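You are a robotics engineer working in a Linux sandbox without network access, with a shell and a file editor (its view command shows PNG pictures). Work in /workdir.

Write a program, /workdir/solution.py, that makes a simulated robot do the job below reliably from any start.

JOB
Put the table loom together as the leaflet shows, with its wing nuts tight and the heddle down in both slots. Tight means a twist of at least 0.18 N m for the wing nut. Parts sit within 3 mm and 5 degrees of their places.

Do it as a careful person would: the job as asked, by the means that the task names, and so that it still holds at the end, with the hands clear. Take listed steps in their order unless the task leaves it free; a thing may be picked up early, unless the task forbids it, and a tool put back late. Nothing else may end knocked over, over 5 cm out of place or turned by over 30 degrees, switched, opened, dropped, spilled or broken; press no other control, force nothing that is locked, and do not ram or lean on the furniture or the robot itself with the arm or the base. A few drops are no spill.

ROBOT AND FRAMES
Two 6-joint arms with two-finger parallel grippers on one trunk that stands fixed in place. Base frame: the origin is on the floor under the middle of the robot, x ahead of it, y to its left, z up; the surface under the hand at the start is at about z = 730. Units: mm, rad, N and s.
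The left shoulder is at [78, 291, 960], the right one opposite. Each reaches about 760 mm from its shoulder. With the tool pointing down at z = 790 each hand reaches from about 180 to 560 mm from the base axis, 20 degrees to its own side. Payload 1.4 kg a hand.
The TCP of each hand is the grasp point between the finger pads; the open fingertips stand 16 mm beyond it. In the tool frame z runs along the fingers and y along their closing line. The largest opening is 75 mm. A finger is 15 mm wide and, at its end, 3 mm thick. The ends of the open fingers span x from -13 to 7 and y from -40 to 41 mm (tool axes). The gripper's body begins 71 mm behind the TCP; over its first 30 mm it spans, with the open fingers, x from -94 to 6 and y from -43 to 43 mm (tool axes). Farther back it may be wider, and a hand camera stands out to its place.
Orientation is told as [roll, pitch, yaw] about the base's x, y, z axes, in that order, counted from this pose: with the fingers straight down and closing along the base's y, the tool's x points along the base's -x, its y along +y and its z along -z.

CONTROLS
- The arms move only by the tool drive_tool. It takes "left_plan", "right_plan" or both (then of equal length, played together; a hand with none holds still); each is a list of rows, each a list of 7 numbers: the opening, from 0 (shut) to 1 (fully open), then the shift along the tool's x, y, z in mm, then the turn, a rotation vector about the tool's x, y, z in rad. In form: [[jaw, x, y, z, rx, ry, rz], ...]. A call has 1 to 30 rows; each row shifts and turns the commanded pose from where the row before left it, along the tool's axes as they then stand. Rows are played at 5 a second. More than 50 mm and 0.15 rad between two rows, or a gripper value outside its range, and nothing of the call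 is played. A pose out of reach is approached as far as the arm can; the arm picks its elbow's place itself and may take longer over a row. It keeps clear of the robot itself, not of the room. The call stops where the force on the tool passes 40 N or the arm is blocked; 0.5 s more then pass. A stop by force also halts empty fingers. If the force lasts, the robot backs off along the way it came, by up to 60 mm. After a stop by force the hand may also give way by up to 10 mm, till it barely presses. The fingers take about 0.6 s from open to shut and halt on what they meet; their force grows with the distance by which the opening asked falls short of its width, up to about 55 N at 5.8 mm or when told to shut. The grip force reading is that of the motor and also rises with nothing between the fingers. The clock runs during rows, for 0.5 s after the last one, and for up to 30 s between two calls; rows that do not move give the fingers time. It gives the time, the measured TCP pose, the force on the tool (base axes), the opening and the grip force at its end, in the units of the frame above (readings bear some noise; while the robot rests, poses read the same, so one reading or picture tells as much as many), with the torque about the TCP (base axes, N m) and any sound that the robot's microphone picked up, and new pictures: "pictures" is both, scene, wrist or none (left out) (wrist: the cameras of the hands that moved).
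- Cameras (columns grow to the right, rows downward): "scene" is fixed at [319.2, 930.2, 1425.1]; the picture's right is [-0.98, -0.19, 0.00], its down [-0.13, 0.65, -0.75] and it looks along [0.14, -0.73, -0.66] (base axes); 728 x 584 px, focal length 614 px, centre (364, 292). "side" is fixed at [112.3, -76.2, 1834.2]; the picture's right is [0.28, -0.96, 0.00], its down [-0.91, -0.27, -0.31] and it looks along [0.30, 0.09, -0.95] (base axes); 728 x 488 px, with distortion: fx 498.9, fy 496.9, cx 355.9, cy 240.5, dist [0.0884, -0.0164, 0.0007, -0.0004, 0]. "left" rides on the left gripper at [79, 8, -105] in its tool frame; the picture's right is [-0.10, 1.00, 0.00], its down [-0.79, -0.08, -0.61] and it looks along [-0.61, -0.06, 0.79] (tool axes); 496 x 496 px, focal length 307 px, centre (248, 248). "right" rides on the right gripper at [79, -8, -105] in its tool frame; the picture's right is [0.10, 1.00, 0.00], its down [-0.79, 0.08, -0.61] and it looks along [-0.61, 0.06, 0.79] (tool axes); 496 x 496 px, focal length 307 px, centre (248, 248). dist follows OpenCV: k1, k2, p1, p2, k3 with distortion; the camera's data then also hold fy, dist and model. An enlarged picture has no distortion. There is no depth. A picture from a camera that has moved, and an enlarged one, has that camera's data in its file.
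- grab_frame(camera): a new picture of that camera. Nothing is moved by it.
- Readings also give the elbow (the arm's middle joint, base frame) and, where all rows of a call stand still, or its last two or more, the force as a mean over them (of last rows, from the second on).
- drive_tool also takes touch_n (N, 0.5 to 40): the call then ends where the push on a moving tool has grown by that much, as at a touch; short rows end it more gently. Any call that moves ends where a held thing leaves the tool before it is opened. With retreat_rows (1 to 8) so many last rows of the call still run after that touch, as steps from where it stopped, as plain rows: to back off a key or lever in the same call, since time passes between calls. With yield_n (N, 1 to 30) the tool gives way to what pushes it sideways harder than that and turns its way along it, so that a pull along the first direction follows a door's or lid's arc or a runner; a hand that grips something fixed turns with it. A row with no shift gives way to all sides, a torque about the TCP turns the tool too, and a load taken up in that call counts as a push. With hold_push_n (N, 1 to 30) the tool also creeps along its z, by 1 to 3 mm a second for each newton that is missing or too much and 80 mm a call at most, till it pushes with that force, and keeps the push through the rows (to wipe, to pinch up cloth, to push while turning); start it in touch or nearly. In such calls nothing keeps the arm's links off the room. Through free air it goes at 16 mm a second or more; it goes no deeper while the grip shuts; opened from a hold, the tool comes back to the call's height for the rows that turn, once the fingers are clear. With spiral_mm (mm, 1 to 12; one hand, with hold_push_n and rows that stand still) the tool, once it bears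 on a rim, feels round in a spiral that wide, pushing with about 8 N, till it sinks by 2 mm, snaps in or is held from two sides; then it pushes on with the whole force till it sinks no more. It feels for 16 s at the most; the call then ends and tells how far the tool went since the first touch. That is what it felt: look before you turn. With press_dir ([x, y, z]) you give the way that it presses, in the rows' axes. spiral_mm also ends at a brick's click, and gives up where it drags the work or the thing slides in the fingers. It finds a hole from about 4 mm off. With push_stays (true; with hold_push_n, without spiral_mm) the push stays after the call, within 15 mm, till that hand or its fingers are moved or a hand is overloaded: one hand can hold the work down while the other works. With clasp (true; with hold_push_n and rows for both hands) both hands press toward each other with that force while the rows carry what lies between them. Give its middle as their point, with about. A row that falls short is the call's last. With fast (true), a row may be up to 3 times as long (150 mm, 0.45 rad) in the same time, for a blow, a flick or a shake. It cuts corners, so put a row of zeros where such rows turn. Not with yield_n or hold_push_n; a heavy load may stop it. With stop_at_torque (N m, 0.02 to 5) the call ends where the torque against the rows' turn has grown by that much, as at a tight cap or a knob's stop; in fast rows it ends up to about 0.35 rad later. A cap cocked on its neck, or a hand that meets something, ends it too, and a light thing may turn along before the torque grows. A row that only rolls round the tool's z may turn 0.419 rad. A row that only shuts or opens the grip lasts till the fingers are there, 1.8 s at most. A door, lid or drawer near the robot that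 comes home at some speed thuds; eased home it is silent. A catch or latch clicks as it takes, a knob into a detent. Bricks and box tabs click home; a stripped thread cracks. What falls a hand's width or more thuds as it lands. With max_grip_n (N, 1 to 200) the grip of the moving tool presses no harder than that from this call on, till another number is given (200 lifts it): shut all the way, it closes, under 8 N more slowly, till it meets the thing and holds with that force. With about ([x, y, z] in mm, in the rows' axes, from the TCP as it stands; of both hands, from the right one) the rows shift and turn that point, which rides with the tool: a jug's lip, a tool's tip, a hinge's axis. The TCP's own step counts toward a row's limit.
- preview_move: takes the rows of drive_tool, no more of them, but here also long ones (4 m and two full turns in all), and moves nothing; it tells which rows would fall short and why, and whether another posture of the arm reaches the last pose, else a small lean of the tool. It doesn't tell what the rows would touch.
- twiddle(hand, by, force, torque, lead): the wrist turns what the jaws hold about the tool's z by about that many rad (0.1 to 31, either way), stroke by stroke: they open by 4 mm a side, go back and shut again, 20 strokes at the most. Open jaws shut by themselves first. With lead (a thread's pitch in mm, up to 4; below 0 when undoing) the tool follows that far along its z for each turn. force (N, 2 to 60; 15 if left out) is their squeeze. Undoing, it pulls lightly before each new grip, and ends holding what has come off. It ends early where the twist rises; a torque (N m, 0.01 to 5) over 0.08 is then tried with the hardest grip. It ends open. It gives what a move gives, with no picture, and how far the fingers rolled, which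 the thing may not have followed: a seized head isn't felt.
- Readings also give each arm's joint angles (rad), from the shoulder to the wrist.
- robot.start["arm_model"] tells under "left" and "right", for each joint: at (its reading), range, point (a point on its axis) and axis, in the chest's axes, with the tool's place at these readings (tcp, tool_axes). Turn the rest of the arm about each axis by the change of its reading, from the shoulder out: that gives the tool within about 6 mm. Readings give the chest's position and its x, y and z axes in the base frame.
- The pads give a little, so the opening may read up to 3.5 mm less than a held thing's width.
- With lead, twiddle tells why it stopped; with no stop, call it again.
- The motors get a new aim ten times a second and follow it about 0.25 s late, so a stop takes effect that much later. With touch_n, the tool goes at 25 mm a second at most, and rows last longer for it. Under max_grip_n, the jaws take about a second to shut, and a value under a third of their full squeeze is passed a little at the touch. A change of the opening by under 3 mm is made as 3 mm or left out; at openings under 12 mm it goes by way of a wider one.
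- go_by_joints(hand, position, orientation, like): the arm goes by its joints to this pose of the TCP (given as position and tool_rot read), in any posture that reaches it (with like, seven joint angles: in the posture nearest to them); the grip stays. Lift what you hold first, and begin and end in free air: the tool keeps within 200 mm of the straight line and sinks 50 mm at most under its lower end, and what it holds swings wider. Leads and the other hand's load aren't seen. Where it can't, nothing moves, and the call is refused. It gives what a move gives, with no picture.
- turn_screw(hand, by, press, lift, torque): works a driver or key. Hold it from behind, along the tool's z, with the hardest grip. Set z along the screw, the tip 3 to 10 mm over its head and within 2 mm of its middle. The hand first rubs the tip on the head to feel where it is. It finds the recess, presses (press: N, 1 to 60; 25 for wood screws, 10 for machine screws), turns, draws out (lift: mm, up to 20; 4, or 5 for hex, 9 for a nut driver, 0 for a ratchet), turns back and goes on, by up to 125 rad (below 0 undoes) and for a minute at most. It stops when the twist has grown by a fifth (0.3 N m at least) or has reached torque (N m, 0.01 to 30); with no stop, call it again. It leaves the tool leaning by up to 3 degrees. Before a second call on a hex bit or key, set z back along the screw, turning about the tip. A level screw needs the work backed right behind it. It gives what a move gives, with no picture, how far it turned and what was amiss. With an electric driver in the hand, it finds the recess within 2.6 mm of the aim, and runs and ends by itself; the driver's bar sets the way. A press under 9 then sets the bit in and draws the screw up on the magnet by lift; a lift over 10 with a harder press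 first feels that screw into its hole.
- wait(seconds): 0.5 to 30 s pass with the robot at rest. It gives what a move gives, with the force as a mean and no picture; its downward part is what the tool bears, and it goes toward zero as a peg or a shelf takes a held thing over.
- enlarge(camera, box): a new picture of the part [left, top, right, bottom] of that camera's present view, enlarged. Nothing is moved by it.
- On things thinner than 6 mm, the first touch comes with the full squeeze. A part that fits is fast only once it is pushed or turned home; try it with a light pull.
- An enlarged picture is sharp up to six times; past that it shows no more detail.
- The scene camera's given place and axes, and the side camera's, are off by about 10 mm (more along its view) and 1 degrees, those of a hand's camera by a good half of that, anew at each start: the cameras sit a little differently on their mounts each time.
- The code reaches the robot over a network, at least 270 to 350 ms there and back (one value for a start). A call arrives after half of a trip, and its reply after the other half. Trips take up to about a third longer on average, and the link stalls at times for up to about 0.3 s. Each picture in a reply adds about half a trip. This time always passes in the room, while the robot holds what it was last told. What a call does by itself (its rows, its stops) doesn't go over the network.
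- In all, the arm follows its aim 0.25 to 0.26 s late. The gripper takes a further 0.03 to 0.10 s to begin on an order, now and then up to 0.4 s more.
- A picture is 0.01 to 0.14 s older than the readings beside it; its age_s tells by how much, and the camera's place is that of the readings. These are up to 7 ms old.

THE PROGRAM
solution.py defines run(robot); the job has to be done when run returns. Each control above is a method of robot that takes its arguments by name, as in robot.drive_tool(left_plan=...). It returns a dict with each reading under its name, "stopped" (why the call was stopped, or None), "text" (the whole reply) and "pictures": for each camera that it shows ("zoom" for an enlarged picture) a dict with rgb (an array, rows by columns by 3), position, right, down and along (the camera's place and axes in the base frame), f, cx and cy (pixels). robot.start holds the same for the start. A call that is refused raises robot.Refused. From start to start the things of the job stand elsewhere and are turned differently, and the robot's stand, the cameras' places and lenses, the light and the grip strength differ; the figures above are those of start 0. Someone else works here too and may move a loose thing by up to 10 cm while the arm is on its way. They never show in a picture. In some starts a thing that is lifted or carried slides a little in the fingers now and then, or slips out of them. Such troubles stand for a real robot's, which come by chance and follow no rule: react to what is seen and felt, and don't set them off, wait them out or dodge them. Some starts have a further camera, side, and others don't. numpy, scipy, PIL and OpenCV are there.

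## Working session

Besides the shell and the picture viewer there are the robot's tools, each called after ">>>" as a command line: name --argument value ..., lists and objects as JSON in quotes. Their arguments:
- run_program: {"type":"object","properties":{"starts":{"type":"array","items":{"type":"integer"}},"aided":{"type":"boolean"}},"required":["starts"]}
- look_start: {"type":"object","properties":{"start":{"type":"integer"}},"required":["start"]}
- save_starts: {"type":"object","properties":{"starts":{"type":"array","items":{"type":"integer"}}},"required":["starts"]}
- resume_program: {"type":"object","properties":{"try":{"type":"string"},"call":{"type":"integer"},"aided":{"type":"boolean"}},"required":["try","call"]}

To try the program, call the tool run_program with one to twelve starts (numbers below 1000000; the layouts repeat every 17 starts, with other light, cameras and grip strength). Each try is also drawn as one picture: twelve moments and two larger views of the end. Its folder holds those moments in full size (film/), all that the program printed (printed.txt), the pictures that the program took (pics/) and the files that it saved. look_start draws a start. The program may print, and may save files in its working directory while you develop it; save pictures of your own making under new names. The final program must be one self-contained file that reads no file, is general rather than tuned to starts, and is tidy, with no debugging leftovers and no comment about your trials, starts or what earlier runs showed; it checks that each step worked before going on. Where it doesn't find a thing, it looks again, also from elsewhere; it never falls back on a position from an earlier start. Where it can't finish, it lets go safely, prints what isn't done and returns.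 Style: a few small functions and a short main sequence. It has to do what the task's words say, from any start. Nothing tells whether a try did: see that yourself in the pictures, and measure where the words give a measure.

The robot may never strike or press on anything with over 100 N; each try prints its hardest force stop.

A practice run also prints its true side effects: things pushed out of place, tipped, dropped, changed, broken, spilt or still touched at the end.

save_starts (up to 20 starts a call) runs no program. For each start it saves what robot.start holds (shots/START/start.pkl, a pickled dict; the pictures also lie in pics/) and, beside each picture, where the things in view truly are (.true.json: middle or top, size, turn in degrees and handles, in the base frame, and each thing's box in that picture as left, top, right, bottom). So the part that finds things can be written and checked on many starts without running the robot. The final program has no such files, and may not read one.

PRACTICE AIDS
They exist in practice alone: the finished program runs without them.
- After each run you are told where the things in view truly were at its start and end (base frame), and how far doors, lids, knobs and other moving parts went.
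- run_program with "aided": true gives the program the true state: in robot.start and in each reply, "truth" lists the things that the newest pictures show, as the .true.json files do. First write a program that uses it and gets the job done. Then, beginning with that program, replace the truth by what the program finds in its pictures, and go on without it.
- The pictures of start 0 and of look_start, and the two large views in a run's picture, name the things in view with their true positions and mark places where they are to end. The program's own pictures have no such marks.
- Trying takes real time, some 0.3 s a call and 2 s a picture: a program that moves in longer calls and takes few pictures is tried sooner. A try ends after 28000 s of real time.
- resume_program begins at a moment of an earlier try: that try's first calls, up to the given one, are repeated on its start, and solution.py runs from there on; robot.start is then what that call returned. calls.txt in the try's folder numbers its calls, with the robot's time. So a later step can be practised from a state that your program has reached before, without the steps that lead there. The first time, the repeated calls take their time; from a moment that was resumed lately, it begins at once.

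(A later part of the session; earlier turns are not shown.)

```bash
cd /workdir; cat src/f_calib.py src/g_find.py src/h_bench.py
```

```text
# ---------------------------------------------------------------- calibration

def white_of(views):
    """The camera's colour cast, from the commonest tint among the bright pixels."""
    pixels = np.log(np.vstack([v.rgb[:200:3, ::3].reshape(-1, 3) for v in views]) + 10.0)
    pixels = pixels[(pixels.min(1) > np.log(90)) & (pixels.max(1) < np.log(260))]
    pixels -= pixels.mean(1, keepdims=True)
    white = np.zeros(3)
    for radius in (0.16, 0.1, 0.06, 0.04):
        white = np.median(pixels[norm(pixels - white) < radius], axis=0)
    return white


def sight(view, T, H, noise):
    """A measured camera pose in the frame of the thing seen, and the matrix that weighs its error."""
    covariance = np.linalg.inv(H) + np.diag(np.repeat(noise, 3) ** 2)
    return view, inv(T) @ view.pose, np.linalg.cholesky(np.linalg.inv(covariance)).T


def adjust(arms, bed, bed_sights, hand_sights):
    """Finds the arms' errors and the bed's pose that explain the sights best."""
    def residual(x):
        for arm, errors in zip(arms, x[3:].reshape(2, -1)):
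            arm.errors = errors * Arm.SPREAD
        T = shift(x[0], x[1], TABLE, x[2] / 100)
        misses = [W @ untwist(inv(T @ C) @ v.arm.pose(v.q) @ v.arm.mount()) for v, C, W in bed_sights]
        misses += [W @ untwist(inv(C) @ v.arm.mount()) for v, C, W in hand_sights]
        return np.concatenate([x[3:], *(m / (1 + m @ m / 16) ** 0.25 for m in misses)])

    start = np.concatenate([(*bed[:2, 3], 100 * yaw_of(bed)), *(a.errors / Arm.SPREAD for a in arms)])
    x = least_squares(residual, start, method="lm", max_nfev=300, xtol=1e-6, ftol=1e-4).x
    residual(x)
    return shift(x[0], x[1], TABLE, x[2] / 100)


def bed_sights(views, bed):
    spread, sights = [15] * 3 + [0.06] * 3, []
    for view in views:
        view.update()
        rough = fit([view], SHAPES["bed top"], bed, spread, view.pose, (), (30, 24, 18, 12, 8, 6, 4, 3), "pale")[0]
        T, quality, H = max((fit([view], SHAPES["bed"], X, spread, view.pose, (), (4, 3, 2, 2, 1.5, 1.2, 1, 1))
                             for X in (rough, bed)), key=lambda r: r[1])
        QS.append(quality)  #dbg
        if quality > 0.55:
            sights.append(sight(view, T, H, (0.7, 0.002)))
    return sights


def hand_sight(view):
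    hand, spread = hand_shape(round(view.gap)), [3, 3, 5, 0.007, 0.007, 0.007]
    T = fit([view], hand, view.tool, spread, view.pose, (), (20, 16, 12, 8, 5, 3), "black floor")[0]
    T, quality, H = fit([view], hand, T, spread, view.pose)
    return quality, sight(view, T, H, (0.3, 0.003))


def facing(views, bed):
    """The bed's pose, turned so that its red mark and its brass pins are where they belong."""
    def marks(T):
        spots = [("red", (0, -100), 20), ("brass", (66, -39), 28), ("brass", (-66, -39), 28)]
        return sum(overhead(views, colour, apply(T, table_grid(at, (10, 10))), z).sum() for colour, at, z in spots)
    return max(bed, bed @ shift(yaw=PI), key=marks)


# ---------------------------------------------------------------- finding parts

LOOKS = {  # main colours, further colours at the rim, and the heights between which the body lies
    "bed top": ("pale", "", 18, 20), "loom": ("pale wood red brown", "", 18, 20),
    "shuttle": ("red teal", "brown", 6, 16), "riser": ("black", "", 2, 14),
    "rail": ("wood", "pale", 6, 18), "beam": ("red", "brown", 6, 16), "nut": ("brass", "wood", 2, 14),
    "block": ("brown", "red", 8, 34), "heddle": ("wood", "", 56, 68),
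}
COUNTS = {"shuttle": 1, "riser": 4, "rail": 2, "beam": 2, "nut": 4, "block": 2, "heddle": 1}
CELL = 2.5
LYING = (6, 6, 0.1, 0.001, 0.001, 0.25)


def table_grid(centre, half):
    axes = [np.arange(c - h, c + h, CELL) for c, h in zip(centre, half)]
    return np.stack(np.meshgrid(*axes, [0.0], indexing="ij"), 3)[:, :, 0]


GRID = table_grid((510, 80), (370, 640))


def overhead(views, colours, grid, z):
    """How much of these colours the views show at a level, as if seen from straight above."""
    total, weights, points = 0, 0.01, grid + (0, 0, z)
    for view in views:
        u, ray = np.float32(view.project(points)), points - view.pose[:3, 3]
        steep = (ray[..., 2] ** 2 / (ray * ray).sum(2)) ** 3
        weight = cv2.remap(view.clear(), u, None, cv2.INTER_LINEAR) * steep
        total, weights = total + weight * cv2.remap(view.share(colours), u, None, cv2.INTER_LINEAR), weights + weight
    return np.float32(total / weights)


def silhouette(things, grid, margin):
    """The cells of a grid that the things cover from above, grown by a margin."""
    mask = np.zeros(grid.shape[:2], np.uint8)
    for shape, T, *_ in things:
        for solid in shape.solids:
            corners = np.int32((apply(T, solid) - grid[0, 0])[:, 1::-1] / CELL * 16)
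            cv2.fillConvexPoly(mask, cv2.convexHull(corners), 1, shift=4)
    size = 2 * int(margin / CELL) + 1
    return np.float32(cv2.dilate(mask, cv2.getStructuringElement(cv2.MORPH_ELLIPSE, (size, size))))


def footprint(shape, yaw, margin):
    """A shape's silhouette as a filter kernel."""
    half = CELL * int((norm(shape.skin[:, :2]).max() + 20) / CELL)
    return silhouette([(shape, shift(yaw=yaw))], table_grid((1e-3, 1e-3), (half + 1e-3, half + 1e-3)), margin)


def candidates(kind, views, level, count):
    """The likeliest poses of a kind: its colour within its outline, and none around it."""
    (colours, _, low, high), shape = LOOKS[kind], SHAPES[kind]
    level += STAND * (kind == "heddle")
    own = sum(overhead(views, colours, GRID, level + z) for z in (low, high)) / 2
    on_table = level == TABLE and kind in COUNTS
    around = overhead(views, "table", GRID, TABLE + high / 2) if on_table else 1 - own
    yaws = [0.0] if kind == "riser" else np.arange(0, PI, min(0.26, 7 / shape.radius))
    scores = []
    for yaw in yaws:
        inside, near, far = (footprint(shape, yaw, margin) for margin in (0, 5, 13))
        scores.append(cv2.filter2D(own, -1, inside / inside.sum(), borderType=cv2.BORDER_CONSTANT)
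                      * cv2.filter2D(around, -1, (far - near) / (far - near).sum(), borderType=cv2.BORDER_CONSTANT))
    score, turn, found = np.max(scores, 0), np.argmax(scores, 0), []
    while len(found) < count and score.max() > 0.08:
        at = np.unravel_index(score.argmax(), score.shape)
        found.append((shift(*GRID[at][:2], level, yaws[turn[at]]), score[at]))
        local = np.abs(apply(inv(found[-1][0]), GRID)[..., :2])
        score[(local < np.abs(shape.skin[:, :2]).max(0) + 12).all(2)] = 0
    return found


def best_views(views, kind, T, count):
    def worth(view):
        ray = T[:3, 3] - view.pose[:3, 3]
        return outline(view, SHAPES[kind], T, ())[1].sum() * ray[2] ** 2 / norm(ray) ** 3
    return sorted(views, key=worth, reverse=True)[:count]


def match(kind, views, T, others=()):
    """Fits a lying part that is roughly at T. Gives the pose and how well colour and edges agree."""
    shape, colours, results = SHAPES[kind], " ".join(LOOKS[kind][:2]), []
    for yaw in np.arange(4) * PI / 4 if kind in ("nut", "block") else [0]:
        X = T @ shift(yaw=yaw)
        if kind == "heddle":
            X, agree, _ = fit(views, shape, X, LYING[:5] + (0.05,), others=others, reaches=(8, 6, 4, 3, 2, 2))
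        else:
            X, agree, _ = fit(views, shape, X, LYING, others=others, reaches=(8, 6, 4, 3, 3, 2), colour=colours)
        results.append((agree, X))
    agree, X = max(results, key=lambda r: r[0])
    X, quality, _ = fit(views, shape, X, LYING, others=others, reaches=(3, 2, 2))
    return X, np.sqrt(agree * quality)


def find(views, wanted, free, level):
    """The wanted numbers of parts that lie at a level, on free cells of the grid. The surest come first."""
    scored, found = [], []
    for kind, count in wanted.items():
        for T, score in candidates(kind, views, level, count + 4) if count else []:
            X, quality = match(kind, best_views(views, kind, T, 3), T)
            scored.append((quality ** 0.7 * score ** 0.3, kind, X))
    for quality, kind, X in sorted(scored, key=lambda r: -r[0]):
        cells = silhouette([(SHAPES[kind], X)], GRID, 0)
        if quality > 0.2 and (cells * free).sum() > 0.75 * cells.sum():
            if sum(k == kind for k, _ in found) < wanted[kind]:
                found.append((kind, X))
                free = free * (1 - cells)
            note("found" if found[-1][1] is X else "spare", kind, X[:3, 3].round(), round(quality, 2))  #dbg
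    return found


# ---------------------------------------------------------------- the bench

SURVEY = [(215, 400, 1000, 0), (370, 400, 1020, 0.1), (430, 370, 1060, 0.45),
          (430, 130, 1060, 0.45), (360, 130, 1010, 0.1), (215, 130, 1000, 0)]
BED_VIEWS = [(330, 0, 0), (290, 1.3, 0), (300, 0, 0.5), (360, -0.6, 0.2), (290, -1.3, 0)]
CRUISE = TABLE + 118


def raised(T, z):
    return shift(z=z) @ T


def flat(T, z=TABLE):
    return shift(*T[:2, 3], z, yaw_of(T))


def turns(count):
    return np.array([shift(yaw=2 * PI * i / count) for i in range(count)])


def nearest(kind, T, old):
    """Of the poses that look the same as T, the one nearest to the old one."""
    change = yaw_of(old) - yaw_of(T)
    return T @ shift(yaw=change if kind == "riser" else change - wrap(change, PI))


def reachable(arm, X):
    """X, moved level as far as is needed to bring it into reach and clear of the robot."""
    inward = (arm.chain.foot - X[:3, 3])[:2]
    for _ in range(50):
        q = arm.joints(X)
        if q[2] < arm.chain.straight() + 0.2 or q[3] > arm.limits()[1][3] - 0.06:
            X = shift(*(4 * np.sign(q[1]) * inward / norm(inward))) @ X
        elif arm.leeway(X) < 6:
            X = shift(4) @ X
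        else:
            break
    return X


def view_pose(arm, target, distance, roll=0.0, lean=0.0):
    """A tool pose from which the camera has the target in the clear part of its picture."""
    out = target - arm.chain.foot
    for more in np.arange(0, 1.0, 0.1):
        R = rot((0, 0, np.arctan2(out[1], out[0]))) @ rot((0, -lean - more, 0)) @ rot((0, 0, roll)) @ DOWN
        X = frame(target - R @ (arm.lens[:3, 3] + distance * np.array([-0.34, 0, 0.94])), R)
        if arm.slack(X) > 0.08:
            return X


def look(arm, T=None, half=None):
    """A view from where the arm is; with T, an enlarged one that reaches half mm around T."""
    if T is None:
        return View(arm, arm.snap())
    x, y, z = apply(inv(arm.pose() @ arm.mount()), T[:3, 3])
    size = np.clip(arm.optics["f"] * half / z, 42, 248)
    u = np.clip(np.array([x, y]) / z * arm.optics["f"] + 248, size, 496 - size)
    return View(arm, arm.snap(np.r_[u - size, u + size]))


class Part:
    """A thing on the table: its kind, its pose, and its seat on the bed once it is there."""

    def __init__(self, kind, pose):
        self.kind, self.shape, self.pose = kind, SHAPES[kind], pose
        self.seat, self.tight, self.on_stand = None, False, kind == "heddle"
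        self.moves = self.tightenings = 0


class Bench:
    """The arms and all that is known about the things in front of them."""

    def __init__(self, robot):
        self.arms = [Arm(robot, "left"), Arm(robot, "right")]
        self.parts, self.bed = [], Part("bed", np.eye(4))
        self.loom, self.bare, self.mishaps = self.bed.shape, None, []
        self.busy, self.carried = None, None  # the arm over the table; the plan for what it holds

    def loose(self, *kinds):
        return [p for p in self.parts if p.seat is None and p.kind in (kinds or COUNTS)]

    def seated(self, *kinds):
        return [p for p in self.parts if p.seat is not None and p.kind in (kinds or COUNTS)]

    def things(self, *but):
        """Shape, pose and a margin of doubt for the bed, the parts and the heddle's stand."""
        stands = [(SHAPES["stand"], flat(p.pose), 1.0) for p in self.parts if p.on_stand and p not in but]
        return stands + [(p.shape, p.pose, 1.0) for p in (self.bed, *self.parts) if p not in but]

    def set_bed(self, T):
        self.bed.pose = flat(T)
        for part in self.seated():
            part.pose = self.bed.pose @ part.seat

    def fix(self, part, seat):
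        """Notes that a part is in a seat, or with None that it is not. Firm ones serve as landmarks."""
        part.seat = seat
        self.set_bed(self.bed.pose)
        firm = [(p.shape, p.seat) for p in self.seated("shuttle", "riser", "rail", "beam", "block")]
        self.loom = joined([(self.bed.shape, np.eye(4)), *firm])

    def lose(self, part):
        self.parts.remove(part)
        self.fix(part, None)
        raise Trouble(f"the {part.kind} is not where it should be")

    def doubt(self, arm, X):
        """What speaks against a pose: the mishaps that the arm has had in or near it."""
        return sum(2 * np.exp(-(norm((X - M)[:2, 3]) / 40) ** 2 - (norm(rotvec(inv(M) @ X)) / 0.4) ** 2)
                   for other, M in self.mishaps if other is arm)

    def park(self, arm):
        side = np.sign(arm.chain.foot[1])
        self.travel(arm, tool_pose((200, 430 * side, 1000), 0.6 * side))
        self.busy = None

    def travel(self, arm, X):
        """Goes to X over everything on the table."""
        if self.busy not in (None, arm):
            self.park(self.busy)
        self.busy = arm
        load = [apply(self.carried.held, self.carried.part.shape.skin)] if self.carried else []
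        points = np.vstack([*hand_shape(75, True).solids, *load])

        def high(T):
            return reachable(arm, raised(T, max(0, CRUISE - apply(T, points)[:, 2].min())))

        for _ in range(3):
            start = arm.pose(arm.goal)
            a, b = arm.joints(high(start)), arm.joints(high(X))
            across = [arm.joints(high(arm.pose(q))) for q in np.linspace(a, b, int(np.abs(b - a).max() / 0.085) + 2)]
            if arm.follow(arm.straight(start, high(start), 25) + across[1:] + arm.straight(high(X), X, 25)):
                return arm.trim()
            if arm.reply["stopped"]:
                break
            if norm((arm.pose() - X)[:3, 3]) < 20:
                return
        raise Trouble("the arm was stopped on its way")

    def views(self, arm, poses):
        found = []
        for X in poses:
            if X is not None:
                self.travel(arm, reachable(arm, X))
                found.append(look(arm))
        return found

    def survey(self, arm, attempt):
        """Views of an arm's half of the table; each attempt takes them from somewhat elsewhere."""
        side, ahead, aside = np.sign(arm.chain.foot[1]), 25 - 25 * np.cos(2 * attempt), 30 * np.sin(1.2 * attempt)
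        arm.jaw = 1.0
        return self.views(arm, [tool_pose((x + ahead, y * side + 50 + aside, z), 0, tilt) for x, y, z, tilt in SURVEY])

    def circle_bed(self, arm, ways):
        return self.views(arm, [view_pose(arm, self.bed.pose[:3, 3] + (0, 0, 18), *way) for way in ways])

    def spot_bed(self, views):
        """Finds the bed by its colours, turned as nearly as before as its outline allows."""
        kind = "loom" if self.seated("rail") else "bed top"
        spots = candidates(kind, views, TABLE, 1)
        if not spots:
            raise Trouble("the bed is not found")
        T = spots[0][0]
        if self.bare is not None:
            T = T @ shift(yaw=PI / 2 * round((yaw_of(self.bed.pose) - yaw_of(T)) / (PI / 2)))
        return flat(fit(views, SHAPES[kind], T, (20, 20, 1, 0.004, 0.004, 0.2), None, (), (30, 24, 18, 12), LOOKS[kind][0])[0])

    def calibrate(self, views):
        """Calibrates the arms and their cameras on the bare bed, and so finds its exact pose."""
        hands = []
        for arm in self.arms:
            own = [v for v in views if v.arm is arm]
            arm.white = white_of(own)
            hands += [s for _, s in sorted(map(hand_sight, own), key=lambda r: -r[0])[:2]]
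        self.set_bed(self.spot_bed(views))
        views = views + [view for arm in self.arms[::-1] for view in self.circle_bed(arm, BED_VIEWS)]
        for ways in (turns(4)[:2], turns(1), turns(1)):
            sights, bed = max(((bed_sights(views, T), T) for T in self.bed.pose @ ways), key=lambda r: len(r[0]))
            if len(sights) < 6:
                raise Trouble("the bed is not found")
            bed = adjust(self.arms, bed, sights, hands)
            for view in views:
                view.update()
            self.set_bed(facing(views, bed))
            note("bed", self.bed.pose[:2, 3], 57.3 * yaw_of(self.bed.pose), len(sights))  #dbg
        if min(sum(view.arm is arm for view, *_ in sights) for arm in self.arms) < 4:
            raise Trouble("a camera does not show the bed well enough")

    def locate(self, views, hiding=()):
        """The bed's pose as these views show it, with their small errors of height and tilt."""
        others = [*((p.shape, p.pose, 1.5) for p in self.seated("nut", "heddle")), *hiding]
        T, quality, _ = search(views, self.loom, self.bed.pose, (4, 4, 3, 0.012, 0.012, 0.012), (12, 12, 0, 0, 0, 0.024),
                               frame(views[0].tool[:3, 3]), others)
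        note("   bed", quality, untwist(inv(self.bed.pose) @ T) * DEG)  #dbg
        record("locate", self, views, hiding=[(o[1]) for o in hiding], result=T, quality=quality)  #dbg
        if quality < 0.3:
            show(views[0], [(self.loom, T)])  #dbg
            raise Trouble("the bed is not where it was")
        self.set_bed(T)
        return T

    def refind_bed(self, views):
        """Finds the bed again, near its last place or else where its colours are."""
        view = best_views(views, "bed", self.bed.pose, 1)
        spread, span = (12, 12, 5, 0.02, 0.02, 0.06), (16, 16, 0, 0, 0, 0.07)
        fits = [search(view, self.loom, T, spread, span) for T in (self.bed.pose, self.spot_bed(views))]
        self.set_bed(max(fits, key=lambda r: r[2])[0])
        self.locate(view)

    def explore(self, attempt):
        """Looks the table over for the bed, the loose parts and bare places."""
        for arm in self.arms:
            self.park(arm)
        views = [view for arm in self.arms for view in self.survey(arm, attempt)]
        if self.bare is None:
            self.calibrate(views)
        else:
            views += self.circle_bed(self.busy, BED_VIEWS[:3])
            self.refind_bed(views)
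        self.parts = [p for p in self.parts if p.pose[2, 3] > TABLE + 15 or (p.kind == "heddle" and not p.on_stand)]
        bed, free = silhouette([(self.bed.shape, self.bed.pose)], GRID, 0), 1 - silhouette(self.things(self.bed), GRID, 0)
        for level, area in (TABLE, 1 - bed), (TABLE + 20, bed):  # what is missing on the table may have fallen on the bed
            wanted = {kind: count - sum(p.kind == kind for p in self.parts) for kind, count in COUNTS.items()}
            self.parts += [Part(kind, T) for kind, T in find(views, wanted, free * area, level)]
        table = overhead(views, "table", GRID, TABLE) - overhead(views, "edge", GRID, TABLE) / 2
        self.bare = np.maximum(cv2.GaussianBlur(table, (0, 0), 1) > 0.45, silhouette(self.things(), GRID, 22))
        cv2.imwrite(f"bare{attempt}.png", np.uint8(self.bare * 255 - 100 * silhouette(self.things(), GRID, 0)))  #dbg
```

```bash
cd /workdir; cat src/i_plan.py src/j_work.py
```

```text
# ---------------------------------------------------------------- choosing grasps

SEATS = {  # the leaflet's steps: places on the bed, and the height above them at which a part engages
    "shuttle": ([shift(0, -39, 20)], 14),
    "riser": ([shift(*at, 20) for at in BOLTS], 59),
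    "rail": ([shift(105 * a, 0, 34, PI / 2) for a in SIDES], 45),
    "beam": ([shift(0, 85 * a, 52) for a in SIDES], 27),
    "nut": ([shift(*at, 74) for at in BOLTS], 5),
    "block": ([shift(105 * a, 0, 52, PI / 2) for a in SIDES], 14),
    "heddle": ([shift(0, 0, 30)], 14),
}
GRIPS = {  # height of the pinch, and its offsets toward the camera, the best first
    "shuttle": (7, (20, 0, -20)), "riser": (6, (0,)), "rail": (8, (25, 40, 10, -15)), "beam": (7, (36, 50, 15, -20, -50)),
    "nut": (5.5, (0,)), "wing": (15.5, (14,)), "block": (18, (0,)), "heddle": (60, (48, 65)),
}
TILTS = (0, 0.15, 0.3, 0.45, 0.6, -0.2, -0.4)
STEEP = (0.75, 0.88)
LEANS = (0.15, -0.15, 0.3, -0.3, 0.45, -0.45, 0.6, -0.6)
PINCH = shift(1, 0, -10)


class Grasp:
    """Where the tool is in a part's frame, how wide and deep it takes the part, and how awkward that is."""

    def __init__(self, kind, offset, tilt, yaw, lean):
        skin = SHAPES[kind].skin[SHAPES[kind].skin[:, 2] > GRIPS[kind][0] - 4.5]
        G = shift(-offset, 0, GRIPS[kind][0], yaw) @ frame(R=rot((lean, 0, 0))) @ tool_pose((0, 0, 0), 0, tilt) @ PINCH
        self.width = np.ptp(apply(inv(G), skin)[:, 1])
        self.opening = min(75, self.width + {"heddle": 36, "wing": 16}.get(kind, 20))
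        lowest = min(apply(G, tip)[:, 2].min() for tip in hand_shape(round(self.opening)).solids[:2])
        self.pose, self.depth = raised(G, max(0, 1.2 - lowest)), skin[:, 2].max() - max(1.2, lowest)
        self.cost = 0.15 * GRIPS[kind][1].index(offset) + 1.5 * abs(tilt) + 6 * abs(lean) + abs(np.sin(2 * yaw)) + 0.2 * abs(yaw)
        self.cost = {"heddle": self.cost / 3.5, "wing": 3 + self.cost / 5}.get(kind, self.cost)  # these need slack above all
        self.settled = self  # leaning pads may turn the part flat against them
        if lean and kind != "wing":
            self.settled = Grasp(kind, offset, tilt, yaw, 0)


@cache
def grasps(kind, rough):
    """The grasps of a kind. Rough ones only serve to move a part about on the table."""
    small = SHAPES[kind].radius < 60
    yaws = [0, PI / 2] if kind == "block" else [0]
    if rough and kind in ("nut", "block"):
        yaws += [step * PI / 8 for step in (1, -1, 2, -2, 3, -3)]
    tilts, leans = TILTS + STEEP * rough, LEANS[:4 if small else None] * rough
    if kind == "heddle":  # it has no other place to stand, and the camera must see its end
        tilts, leans = TILTS[:4], LEANS
    found = [Grasp(kind, *way) for way in product(GRIPS[kind][1], tilts, yaws, (0, *leans))]
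    if rough and kind == "nut":  # the pads lie along the slanting edges of the nearer wing, which reaches farthest
        found += [Grasp("wing", 14, tilt, side * PI / 2 + yaw, -side * lean)
                  for tilt, side, yaw, lean in product(STEEP, SIDES, (0, 0.2, -0.2), (0.58, 0.66))]
    return found


def ease(arm, X, rise):
    """The arm's slack at X and that far above it; ample slack counts no more than enough."""
    slack = arm.slack(X)
    return slack if slack < 0 else min(slack, arm.slack(raised(X, rise)), (arm.leeway(X) - 4) / 100, 0.3)


def strain(slack):
    return np.log(0.3 / slack)


def room(X, gap, things):
    """The least distance between the hand at X and the table or a thing."""
    hand = hand_shape(round(gap), True)
    return min(apply(X, hand.skin)[:, 2].min() - TABLE + 1, *(clearance(hand, X, *t[:2]) for t in things))


class Plan:
    """An arm, a grasp, and the poses in which a part is taken up and put down."""

    def __init__(self, arm, part, grasp, source, target, cost):
        self.arm, self.part, self.grasp, self.source, self.target, self.cost = arm, part, grasp, source, target, cost
        self.gripped = self.held = None  # the part's pose in the tool frame: when it was taken, and as last seen

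    def to(self, target, cost):
        return Plan(self.arm, self.part, self.grasp, self.source, target, self.cost + cost)

    def ease(self, pose, rise):
        return min(ease(self.arm, pose @ grasp.pose, rise) for grasp in {self.grasp, self.grasp.settled})

    def has_room(self, bench, pose, more=()):
        things = [*bench.things(self.part), (self.part.shape, pose), *more]
        return room(raised(pose, 3) @ self.grasp.pose, self.grasp.opening, things) > 3.5


def takes(bench, part, pose, rough=False):
    """The ways in which an arm reaches the part at that pose, without a target yet; the best first."""
    found = []
    for arm, grasp, turn in product(bench.arms, grasps(part.kind, rough), turns(16 if part.kind == "riser" else 2)):
        slack = ease(arm, pose @ turn @ grasp.pose, 10) if distance(arm, pose) < 800 else 0
        if slack > 0.02:
            found.append(Plan(arm, part, grasp, pose @ turn, None,
                              grasp.cost + 0.4 * strain(slack) + bench.doubt(arm, pose @ turn @ grasp.pose)))
    return sorted(found, key=lambda p: p.cost)


def direct_plan(bench, part, pose, seat):
    """The best way to bring a part from that pose to a seat in one go, or None."""
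    targets = bench.bed.pose @ seat @ turns(16 if part.kind in ("riser", "nut") else 2)
    found, tried = [], set()
    for take in takes(bench, part, pose):
        if found and take.cost > found[0].cost:
            break
        if (take.arm, take.grasp) not in tried and take.has_room(bench, take.source):
            tried.add((take.arm, take.grasp))
            slacks = [take.ease(T, SEATS[part.kind][1] + 14) for T in targets]
            plans = [take.to(T, 0.05 * abs(take.arm.joints(X)[5]) + 0.6 * strain(slack) + bench.doubt(take.arm, X))
                     for T, X, slack in zip(targets, targets @ take.grasp.pose, slacks) if slack > 0.05]
            found += islice((p for p in sorted(plans, key=lambda p: p.cost) if p.has_room(bench, p.target)), 1)
            found.sort(key=lambda p: p.cost)
    return found[0] if found else None


def free_spots(bench, part, avoid=()):
    """Poses in which the part would lie on bare table, clear of everything else."""
    taken, spots = np.maximum(1 - bench.bare, silhouette([*bench.things(part), *avoid], GRID, 8)), []
    for yaw in np.arange(8) * PI / 8:
        blocked = cv2.filter2D(taken, -1, footprint(part.shape, yaw, 18))[::8, ::8]
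        spots += [shift(x, y, TABLE, yaw + half) for x, y, _ in GRID[::8, ::8][blocked < 2] for half in (0, PI)]
    return spots


def distance(arm, T):
    return norm((T[:3, 3] - arm.chain.foot)[:2])


def drop_spots(bench, take, spots, user):
    """The spots at which a taken part can be put down, those handiest for the next user first."""
    spots = sorted(spots, key=lambda T: abs(distance(user, T) - 370) + 0.5 * abs(distance(take.arm, T) - 400))
    return (T for T in spots if distance(take.arm, T) < 700 and take.ease(T, 25) > 0.12 and take.has_room(bench, T))


def service(arm, kind, place):
    """The arm's slack when it puts a part in at that place with the best of the plainer grasps."""
    return max(ease(arm, place @ turn @ grasp.pose, SEATS[kind][1] + 14) - grasp.cost / 20
               for grasp, turn in product(grasps(kind, False), turns(2)) if grasp.cost < 1.2)


def relay_plan(bench, part, seat, avoid=()):
    """The best way to move a part to a free spot from which its seat is easier to reach, or None."""
    place = bench.bed.pose @ seat
    user = max(bench.arms, key=lambda arm: service(arm, part.kind, place) - distance(arm, place) / 1e4)
    spots, found = free_spots(bench, part, avoid) if part.kind != "heddle" else [], []
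    for take in islice((t for t in takes(bench, part, part.pose, True) if t.has_room(bench, t.source)), 4):
        for T in islice(drop_spots(bench, take, spots, user), 0, 30, 3):
            onward = direct_plan(bench, part, T, seat)
            found.append(take.to(T, (onward.cost if onward else 1.5 + distance(user, T) / 100) - take.ease(T, 25)))
    return min(found, key=lambda p: p.cost, default=None)


# ---------------------------------------------------------------- picking and placing

def inspect(bench, arm, part):
    """Measures a lying part from where the arm is, unless other things hide it."""
    others, view, shape = bench.things(part), look(arm), part.shape
    if outline(view, shape, part.pose, others)[1].sum() < 0.4 * outline(view, shape, part.pose, ())[1].sum():
        note("hidden", part.kind)  #dbg
        return
    shape = SHAPES["heddle on stand"] if part.on_stand else shape
    spread = (5, 5, 0.1 if shape is SHAPES["heddle"] else 4, 0.001, 0.001, 0.25)
    fits = []
    for guess in (raised(part.pose, z) for z in (0, -10, 10)):  # at full stretch the arm's height is less sure
        fits += [search([view], shape, X, spread, (9, 7, 0, 0, 0, 4 / shape.radius), None, others)
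                 for X in (guess, match(part.kind, [view], guess, others)[0])]
        T, quality, _ = max(fits, key=lambda r: r[2])
        if quality > (0.3 if distance(arm, part.pose) < 560 else 0.5):
            break
    record("inspect", bench, [view], kind=part.kind, pose=part.pose, result=T, quality=quality); sharp = 0  #dbg
    if shape.radius < 60:
        view = look(arm, T, shape.radius + 15)
        T, sharp, _ = fit([view], shape, T, spread, None, others, (8, 6, 4, 3, 2, 2, 1.5))
        quality = max(quality, sharp)
    note("inspect", part.kind, (T - part.pose)[:3, 3], 57.3 * wrap(yaw_of(T) - yaw_of(part.pose), PI), quality, sharp)  #dbg
    show(view, [(shape, T)], others)  #dbg
    if quality < 0.3:
        bench.lose(part)
    part.pose = nearest(part.kind, flat(T, T[2, 3]), part.pose)


def stroke(arm, X, depth):
    """Rises, comes straight down on X and goes on by depth. Alike strokes meet alike friction."""
    here, top = arm.pose(arm.goal), reachable(arm, raised(X, 14))
    a, b = (reachable(arm, raised(T, max(top[2, 3], here[2, 3]) - T[2, 3])) for T in (here, top))
    path = arm.straight(here, a, 6) + arm.straight(a, b, 12) + arm.straight(b, top, 9) + [arm.joints(top)]
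    arm.follow(path + arm.straight(top, X, 4) + arm.straight(X, raised(X, -depth), 3))


def count_move(part):
    part.moves += 1
    if part.moves > 6:
        raise Trouble(f"the {part.kind} gets no nearer to its place")


def reach_for(bench, plan):
    """Brings the open fingers down around the part, correcting by sight."""
    arm, part, grasp = plan.arm, plan.part, plan.grasp
    part.pose, arm.jaw = plan.source, 1.0
    bench.travel(arm, reachable(arm, raised(part.pose @ grasp.pose, grasp.depth + 45)))
    inspect(bench, arm, part)
    arm.jaw, level, aim = grasp.opening / 75, part.pose[2, 3], np.zeros(3)
    stroke(arm, reachable(arm, raised(part.pose @ grasp.pose, grasp.depth + 18)), 8)
    for _ in range(4):
        aim = np.clip(aim + 0.8 * (arm.miss() - aim), (-9, -9, 0), (9, 9, 18))
        stroke(arm, frame(aim) @ raised(part.pose @ grasp.pose, grasp.depth), grasp.depth)
        short = (arm.pose() - part.pose @ grasp.pose)[2, 3] - 1.5  # the table may stop the fingertips early
        part.pose = raised(part.pose, np.clip(short, 0, max(0, level + 6 - part.pose[2, 3])) * (part.kind != "heddle"))
        inspect(bench, arm, part)
        miss = (part.pose @ grasp.pose - arm.pose())[:3, 3]
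        note("at grasp", miss, arm.miss(), "F", arm.reply[arm.side + "_force"])  #dbg
        if norm(miss[:2]) < 1.8 + part.shape.radius / 50 and abs(miss[2]) < 3:
            return
    if norm(miss) > 6:
        raise Trouble(f"the hand does not get at the {part.kind}")


def pick(bench, plan):
    """Takes the part and lifts it."""
    arm, part, grasp = plan.arm, plan.part, plan.grasp
    note("PLAN", part.kind, arm.side, part.pose[:2, 3].round(), plan.target[:3, 3].round(), plan.grasp.cost, plan.cost, "call", arm.robot.n, "t", time.time() % 10000)  #dbg
    count_move(part)
    reach_for(bench, plan)
    miss = untwist(inv(arm.pose()) @ part.pose @ grasp.pose)
    plan.gripped = plan.held = twist(miss * (1, 0, 1, 0, 1, 0)) @ inv(grasp.pose)
    arm.grip(0, 200 if grasp.settled is grasp or part.shape.radius > 60 else 10)
    note("gripped", arm.gap, grasp.width)  #dbg
    bench.carried, part.on_stand = plan, False
    arm.move(reachable(arm, raised(part.pose @ grasp.pose, 35)), step=6)
    arm.grip(0)
    note("lifted", arm.gap)  #dbg
    settle(plan)


def settle(plan):
    """Tells by the finger gap whether the carried part is still there, and whether it has turned flat against the pads."""
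    if plan.arm.gap < 3:
        raise Trouble(f"the {plan.part.kind} is not in the hand")
    if plan.arm.gap < plan.grasp.settled.width + 0.3 and plan.grasp is not plan.grasp.settled:
        plan.gripped = plan.held = plan.gripped @ plan.grasp.pose @ inv(plan.grasp.settled.pose)
        plan.grasp = plan.grasp.settled


def bar_end(view, T):
    """The heddle's pose, slid along its bar to the first sharp change of colour on the way out to the near end."""
    side, steps = np.sign(apply(inv(T), view.pose[:3, 3])[0]), np.arange(-12, 10, 0.25)
    strip = view.project(apply(T, box(side * (116 + steps), range(-2, 3), [68]))).reshape(-1, 5, 2)
    colour = cv2.remap(np.log(view.rgb + np.float32(20)), np.float32(strip), None, cv2.INTER_CUBIC,
                       borderMode=cv2.BORDER_REPLICATE).mean(1)
    change = norm(colour[4:] - colour[:-4])
    sharp = np.flatnonzero(change > max(0.15, 4 * np.median(change[:20])))
    note("   end", side, change[::2].round(2)[sharp[0] // 2 - 2:][:12] if len(sharp) else None, steps[sharp[:1]] + .5)  #dbg
    return T @ shift(side * steps[sharp[0] + 2 + change[sharp[0]:][:5].argmax()]) if len(sharp) else T


def see_held(plan):
    """Measures the carried part in the hand, where it may have slid. Gives the views."""
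    settle(plan)
    arm, kind, shape = plan.arm, plan.part.kind, plan.part.shape
    views = [look(arm)]
    tool = views[0].tool
    pivot = tool @ inv(PINCH)
    if shape.radius < 60:
        views.append(look(arm, tool @ plan.held, shape.radius + 25))
    else:
        pivot[:3, :3] = (tool @ plan.gripped)[:3, :3]
    if kind == "heddle":  # seen edge-on, it shows neither its height nor its pitch
        T, quality, _ = search(views, shape, tool @ plan.gripped, (0.1, 0.7, 0.1, 0.003, 0.001, 0.015), (0, 1, 0, 0, 0, 0), pivot)
        T = bar_end(views[0], T)
    else:
        spread, span = (3, 0.7, 2, 0.015, 0.04, 0.2 if kind == "nut" else 0.015), (5 if shape.radius < 60 else 12, 1, 4, 0, 0.06, 0)
        T, quality, _ = search(views, shape, tool @ plan.gripped, spread, span, pivot)
    note("   held", quality, untwist(inv(tool) @ T @ plan.grasp.pose) * DEG, arm.gap)  #dbg
    plan.held = inv(tool) @ T
    return views


def measure(bench, plan):
    """Measures the carried part in the hand and the bed. Gives the bed's pose as the camera sees it now."""
    views = see_held(plan)
    shape, T = plan.part.shape, views[0].tool @ plan.held
    bed = bench.locate(views, [(shape, T, 2.0)])
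    show(views[-1], [(shape, T), (bench.loom, bed)], [(shape, T, 0.0)])  #dbg
    record("measure", bench, views, kind=plan.part.kind, gripped=plan.gripped, held=plan.held, grasp=plan.grasp.pose, target=plan.target, result=bed)  #dbg
    return bed


def heights(part, T):
    """The heights of the part's two ends when it is at T."""
    return apply(T, np.outer(SIDES, (max(0, part.shape.skin[:, 0].max() - 17), 0, 0)))[:, 2]


def press_home(plan, place):
    """Slides a part down its bolts or pins; where it sticks, eases it and rocks it a little. Gives the height left."""
    arm, held = plan.arm, plan.held
    for attempt in range(4):
        here = inv(place) @ arm.pose() @ held
        rock = twist(np.r_[0, 0, 0, np.cos(2.4 * attempt), np.sin(2.4 * attempt) / 2, 0] * 0.012 * attempt)
        over = place @ shift(*here[:2, 3] / 2, here[2, 3] + 4 * (attempt > 0), yaw_of(here) / 2) @ rock
        if attempt:
            arm.move(over @ inv(held), step=3)
        arm.move(raised(over, place[2, 3] - over[2, 3] - 6) @ inv(held), step=4, touch_n=14)
        left = heights(plan.part, inv(place) @ arm.pose() @ held).max()
        note("home", attempt, untwist(inv(place) @ arm.pose() @ held) * DEG, "F", arm.reply[arm.side + "_force"], bool(arm.reply["stopped"]))  #dbg
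        if left < 3.5 + 1.5 * attempt:
            break
    return left


def approach(bench, plan, gate, height):
    """Carries the part to that height over a gate on the bed. Gives the gate's pose as the camera sees it."""
    aside = shift(35 * (plan.part.shape.radius < 60))
    bench.travel(plan.arm, reachable(plan.arm, raised(bench.bed.pose @ gate @ inv(plan.held) @ aside, height)))
    return measure(bench, plan) @ gate


def thread(bench, plan, seat):
    """Lowers the carried part in strokes until its holes take the bolts or pins, and slides it home. True if it went.

    Where it comes to rest on their tips instead, that height tells the camera's error of depth.
    """
    arm, part, rests, top = plan.arm, plan.part, [], -2.0
    depth = SEATS[part.kind][1]
    gate = raised(seat, depth)
    aim = approach(bench, plan, gate, 60)
    stroke(arm, raised(aim @ inv(plan.held), 20), 13)  # ends in free air, and so shows how the arm lags
    note("lag", arm.miss())  #dbg
    aim = frame(np.clip(arm.miss(), -9, 9)) @ aim
    for attempt in range(18):
        used = plan.held
        stroke(arm, aim @ inv(used), 13)
        bed = measure(bench, plan)
        tool = inv(bed @ gate) @ arm.pose()
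        here, off = tool @ plan.held, untwist(tool @ used)
        height = heights(part, here).max()
        note("stroke", part.kind, attempt, untwist(here) * DEG, heights(part, here), "F", arm.reply[arm.side + "_force"], "err", true_error(bench, bed))  #dbg
        if height < top - min(5.0, 0.6 * depth):
            if norm(here[:2, 3]) < 5 and (part.kind == "nut" or press_home(plan, bed @ seat) < 0.4 * depth):
                return True
        elif height < 5:
            rests.append(height)
            top = sorted(rests)[len(rests) // 2]
        ray = here[:3, 3] - (tool @ arm.mount())[:3, 3]
        bias = ray[:2] / min(ray[2], -0.7 * norm(ray)) * top * (part.shape.radius < 60 and bool(rests))
        x, y, turn = 0.7 * max(0, attempt - 1) ** 0.5 * np.cos(attempt * np.array([2.4, 2.4, 1.0]) - (0, PI / 2, 0))
        aim = aim @ shift(*((x, y) + bias - off[:2]), 0, turn / 250 - off[5])
    return False


def sound(bench, plan, seat, height):
    """Presses the heddle onto the bottoms of the slots, which tells its height in the hand. Gives its offset along them."""
    arm = plan.arm
    arm.move(raised(arm.pose(arm.goal), -21 - height), step=3)
    bed = measure(bench, plan)
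    tool = inv(bed @ seat) @ arm.pose()
    note("sound", untwist(tool @ plan.held) * DEG, "F", arm.reply[arm.side + "_force"], "err", true_error(bench, bed))  #dbg
    plan.gripped = plan.gripped @ shift(z=-(tool @ plan.held)[2, 3])
    see_held(plan)
    note("sounded", untwist(tool @ plan.held) * DEG, "err", true_error(bench, bed))  #dbg
    return (tool @ plan.held)[0, 3]


def hang(bench, plan, seat):
    """Lowers the heddle between the blocks and into their slots, lining it up at each stage. True if it went."""
    arm, gate, ears, stages, bias = plan.arm, raised(seat, SEATS["heddle"][1]), shift(z=50), [70, 30, 0], 0.0
    aim = approach(bench, plan, gate, 85) @ ears
    for attempt in range(20):
        stroke(arm, raised(aim @ inv(plan.held @ ears), stages[0]), 13)
        bed = measure(bench, plan)
        here = inv(bed @ gate @ ears) @ arm.pose() @ plan.held @ ears
        ends = heights(plan.part, here) - stages[0]
        x, y, height = here[0, 3] + bias, here[1, 3], ends.max()
        note("stroke heddle", stages[0], untwist(here) * DEG, heights(plan.part, here), "F", arm.reply[arm.side + "_force"], "err", true_error(bench, bed))  #dbg
        if height > 9:
            break
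        if stages[0] == 30 and height > -4 and np.ptp(ends) > 2:  # a corner of the frame rests on a block
            bias += 4 * np.sign(ends[1] - ends[0])
            aim = aim @ shift(-4 * np.sign(ends[1] - ends[0]))
        elif stages[0]:
            aim = aim @ shift(-0.8 * x, -0.8 * y, 0, -0.8 * yaw_of(here))
            if norm((x, y)) < 1.8 + attempt / 10:
                stages.pop(0)
        elif height > -6:  # an ear rests on a block
            aim = aim @ shift(0, -0.6 * y, 0, -0.6 * yaw_of(here))
        elif abs(sound(bench, plan, seat, height)) > 1.2 + attempt / 20:
            aim, bias = aim @ shift(-0.7 * here[0, 3]), 0.0
        else:
            return True
    return False


def let_go(bench, arm, opening):
    arm.move(raised(arm.pose(), -1), step=3)
    arm.grip(opening)
    bench.carried = None
    arm.move(reachable(arm, raised(arm.pose(), 45)), step=8)


def glances(bench, arm, part):
    """Views of a part: one from where the arm is, then two from elsewhere."""
    arm.grip(75)
    yield look(arm)
    for roll in (1.2, -1.2):
        yield from bench.views(arm, [view_pose(arm, part.pose[:3, 3] + (0, 0, 20), 190 + part.shape.radius / 2, roll)])


def misfit(bench, view, part):
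    """The pose of a part relative to its seat as the view shows it, or None if it is not seen there."""
    place, others = bench.locate([view]) @ part.seat, bench.things(part)
    if part.kind == "heddle":
        T, quality, _ = search([view], part.shape, place, (4, 2, 0.1, 0.02, 0.001, 0.02), (8, 3, 0, 0, 0, 0.02), None, others)
        T = bar_end(view, T)
    else:
        fits = [(*fit([view], part.shape, raised(place, z), (2, 2, 2, 0.02, 0.02, 0.03), None, others, (6, 4, 3, 2, 1.5))[:2], z)
                for z in np.arange(0, SEATS[part.kind][1] + 5, 8)]
        T, quality, _ = max(fits, key=lambda r: r[1] - 0.1 * (r[2] > 0))
    note("misfit", part.kind, quality, untwist(inv(place) @ T) * DEG, view.arm.robot.near(place, part.kind))  #dbg
    show(view, [(part.shape, T)], others); record("misfit", bench, [view], kind=part.kind, seat=part.seat, result=T, quality=quality)  #dbg
    return inv(place) @ T if quality > 0.35 else None


def sits(part, off):
    if part.kind == "heddle":
        return abs(off[0, 3]) < 2.1 and abs(off[1, 3]) + 100 * abs(yaw_of(off)) < 3
    return heights(part, off).max() < 4 + SEATS[part.kind][1] / 10 and norm(off[:2, 3]) < 4


def fit_in(bench, plan):
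    """Carries out a plan whose target is a seat, and looks whether the part sits there. If not, it counts as loose."""
    arm, part, seat = plan.arm, plan.part, inv(bench.bed.pose) @ plan.target
    pick(bench, plan)
    if not (hang if part.kind == "heddle" else thread)(bench, plan, seat):
        arm.move(raised(arm.pose(), 30), step=5)
        raise Trouble(f"the {part.kind} does not go on")
    bench.fix(part, seat)
    let_go(bench, arm, plan.grasp.opening)
    if part.kind != "nut":
        askew = None
        for view in glances(bench, arm, part):
            off = misfit(bench, view, part)
            if off is not None and sits(part, off):
                return
            askew = off if askew is None else askew
        if askew is None:
            bench.lose(part)
        bench.fix(part, None)
        part.pose = flat(part.pose @ askew, (part.pose @ askew)[2, 3])


def put_down(bench, target):
    """Sets the carried part on the table."""
    plan = bench.carried
    arm, part = plan.arm, plan.part
    bench.travel(arm, reachable(arm, raised(target @ inv(plan.held), 25)))
    see_held(plan)
    target = target @ shift(yaw=yaw_of(inv(target) @ arm.pose() @ plan.held))
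    stroke(arm, raised(target @ inv(plan.held), 3), 10)
    note("down", untwist(inv(target) @ arm.pose() @ plan.held) * DEG, "F", arm.reply[arm.side + "_force"])  #dbg
    part.pose = flat(arm.pose() @ plan.held, max(target[2, 3], (arm.pose() @ plan.held)[2, 3]))
    let_go(bench, arm, plan.grasp.opening)
    inspect(bench, arm, part)
    part.pose = flat(part.pose, target[2, 3])
    note("TRUE", arm.robot.near(part.pose, part.kind))  #dbg


def relay(bench, part, seat, avoid=()):
    """Moves a part to a better place on the table."""
    plan = relay_plan(bench, part, seat, avoid)
    if plan is None:
        rake(bench, part)
    else:
        pick(bench, plan)
        put_down(bench, plan.target)
```

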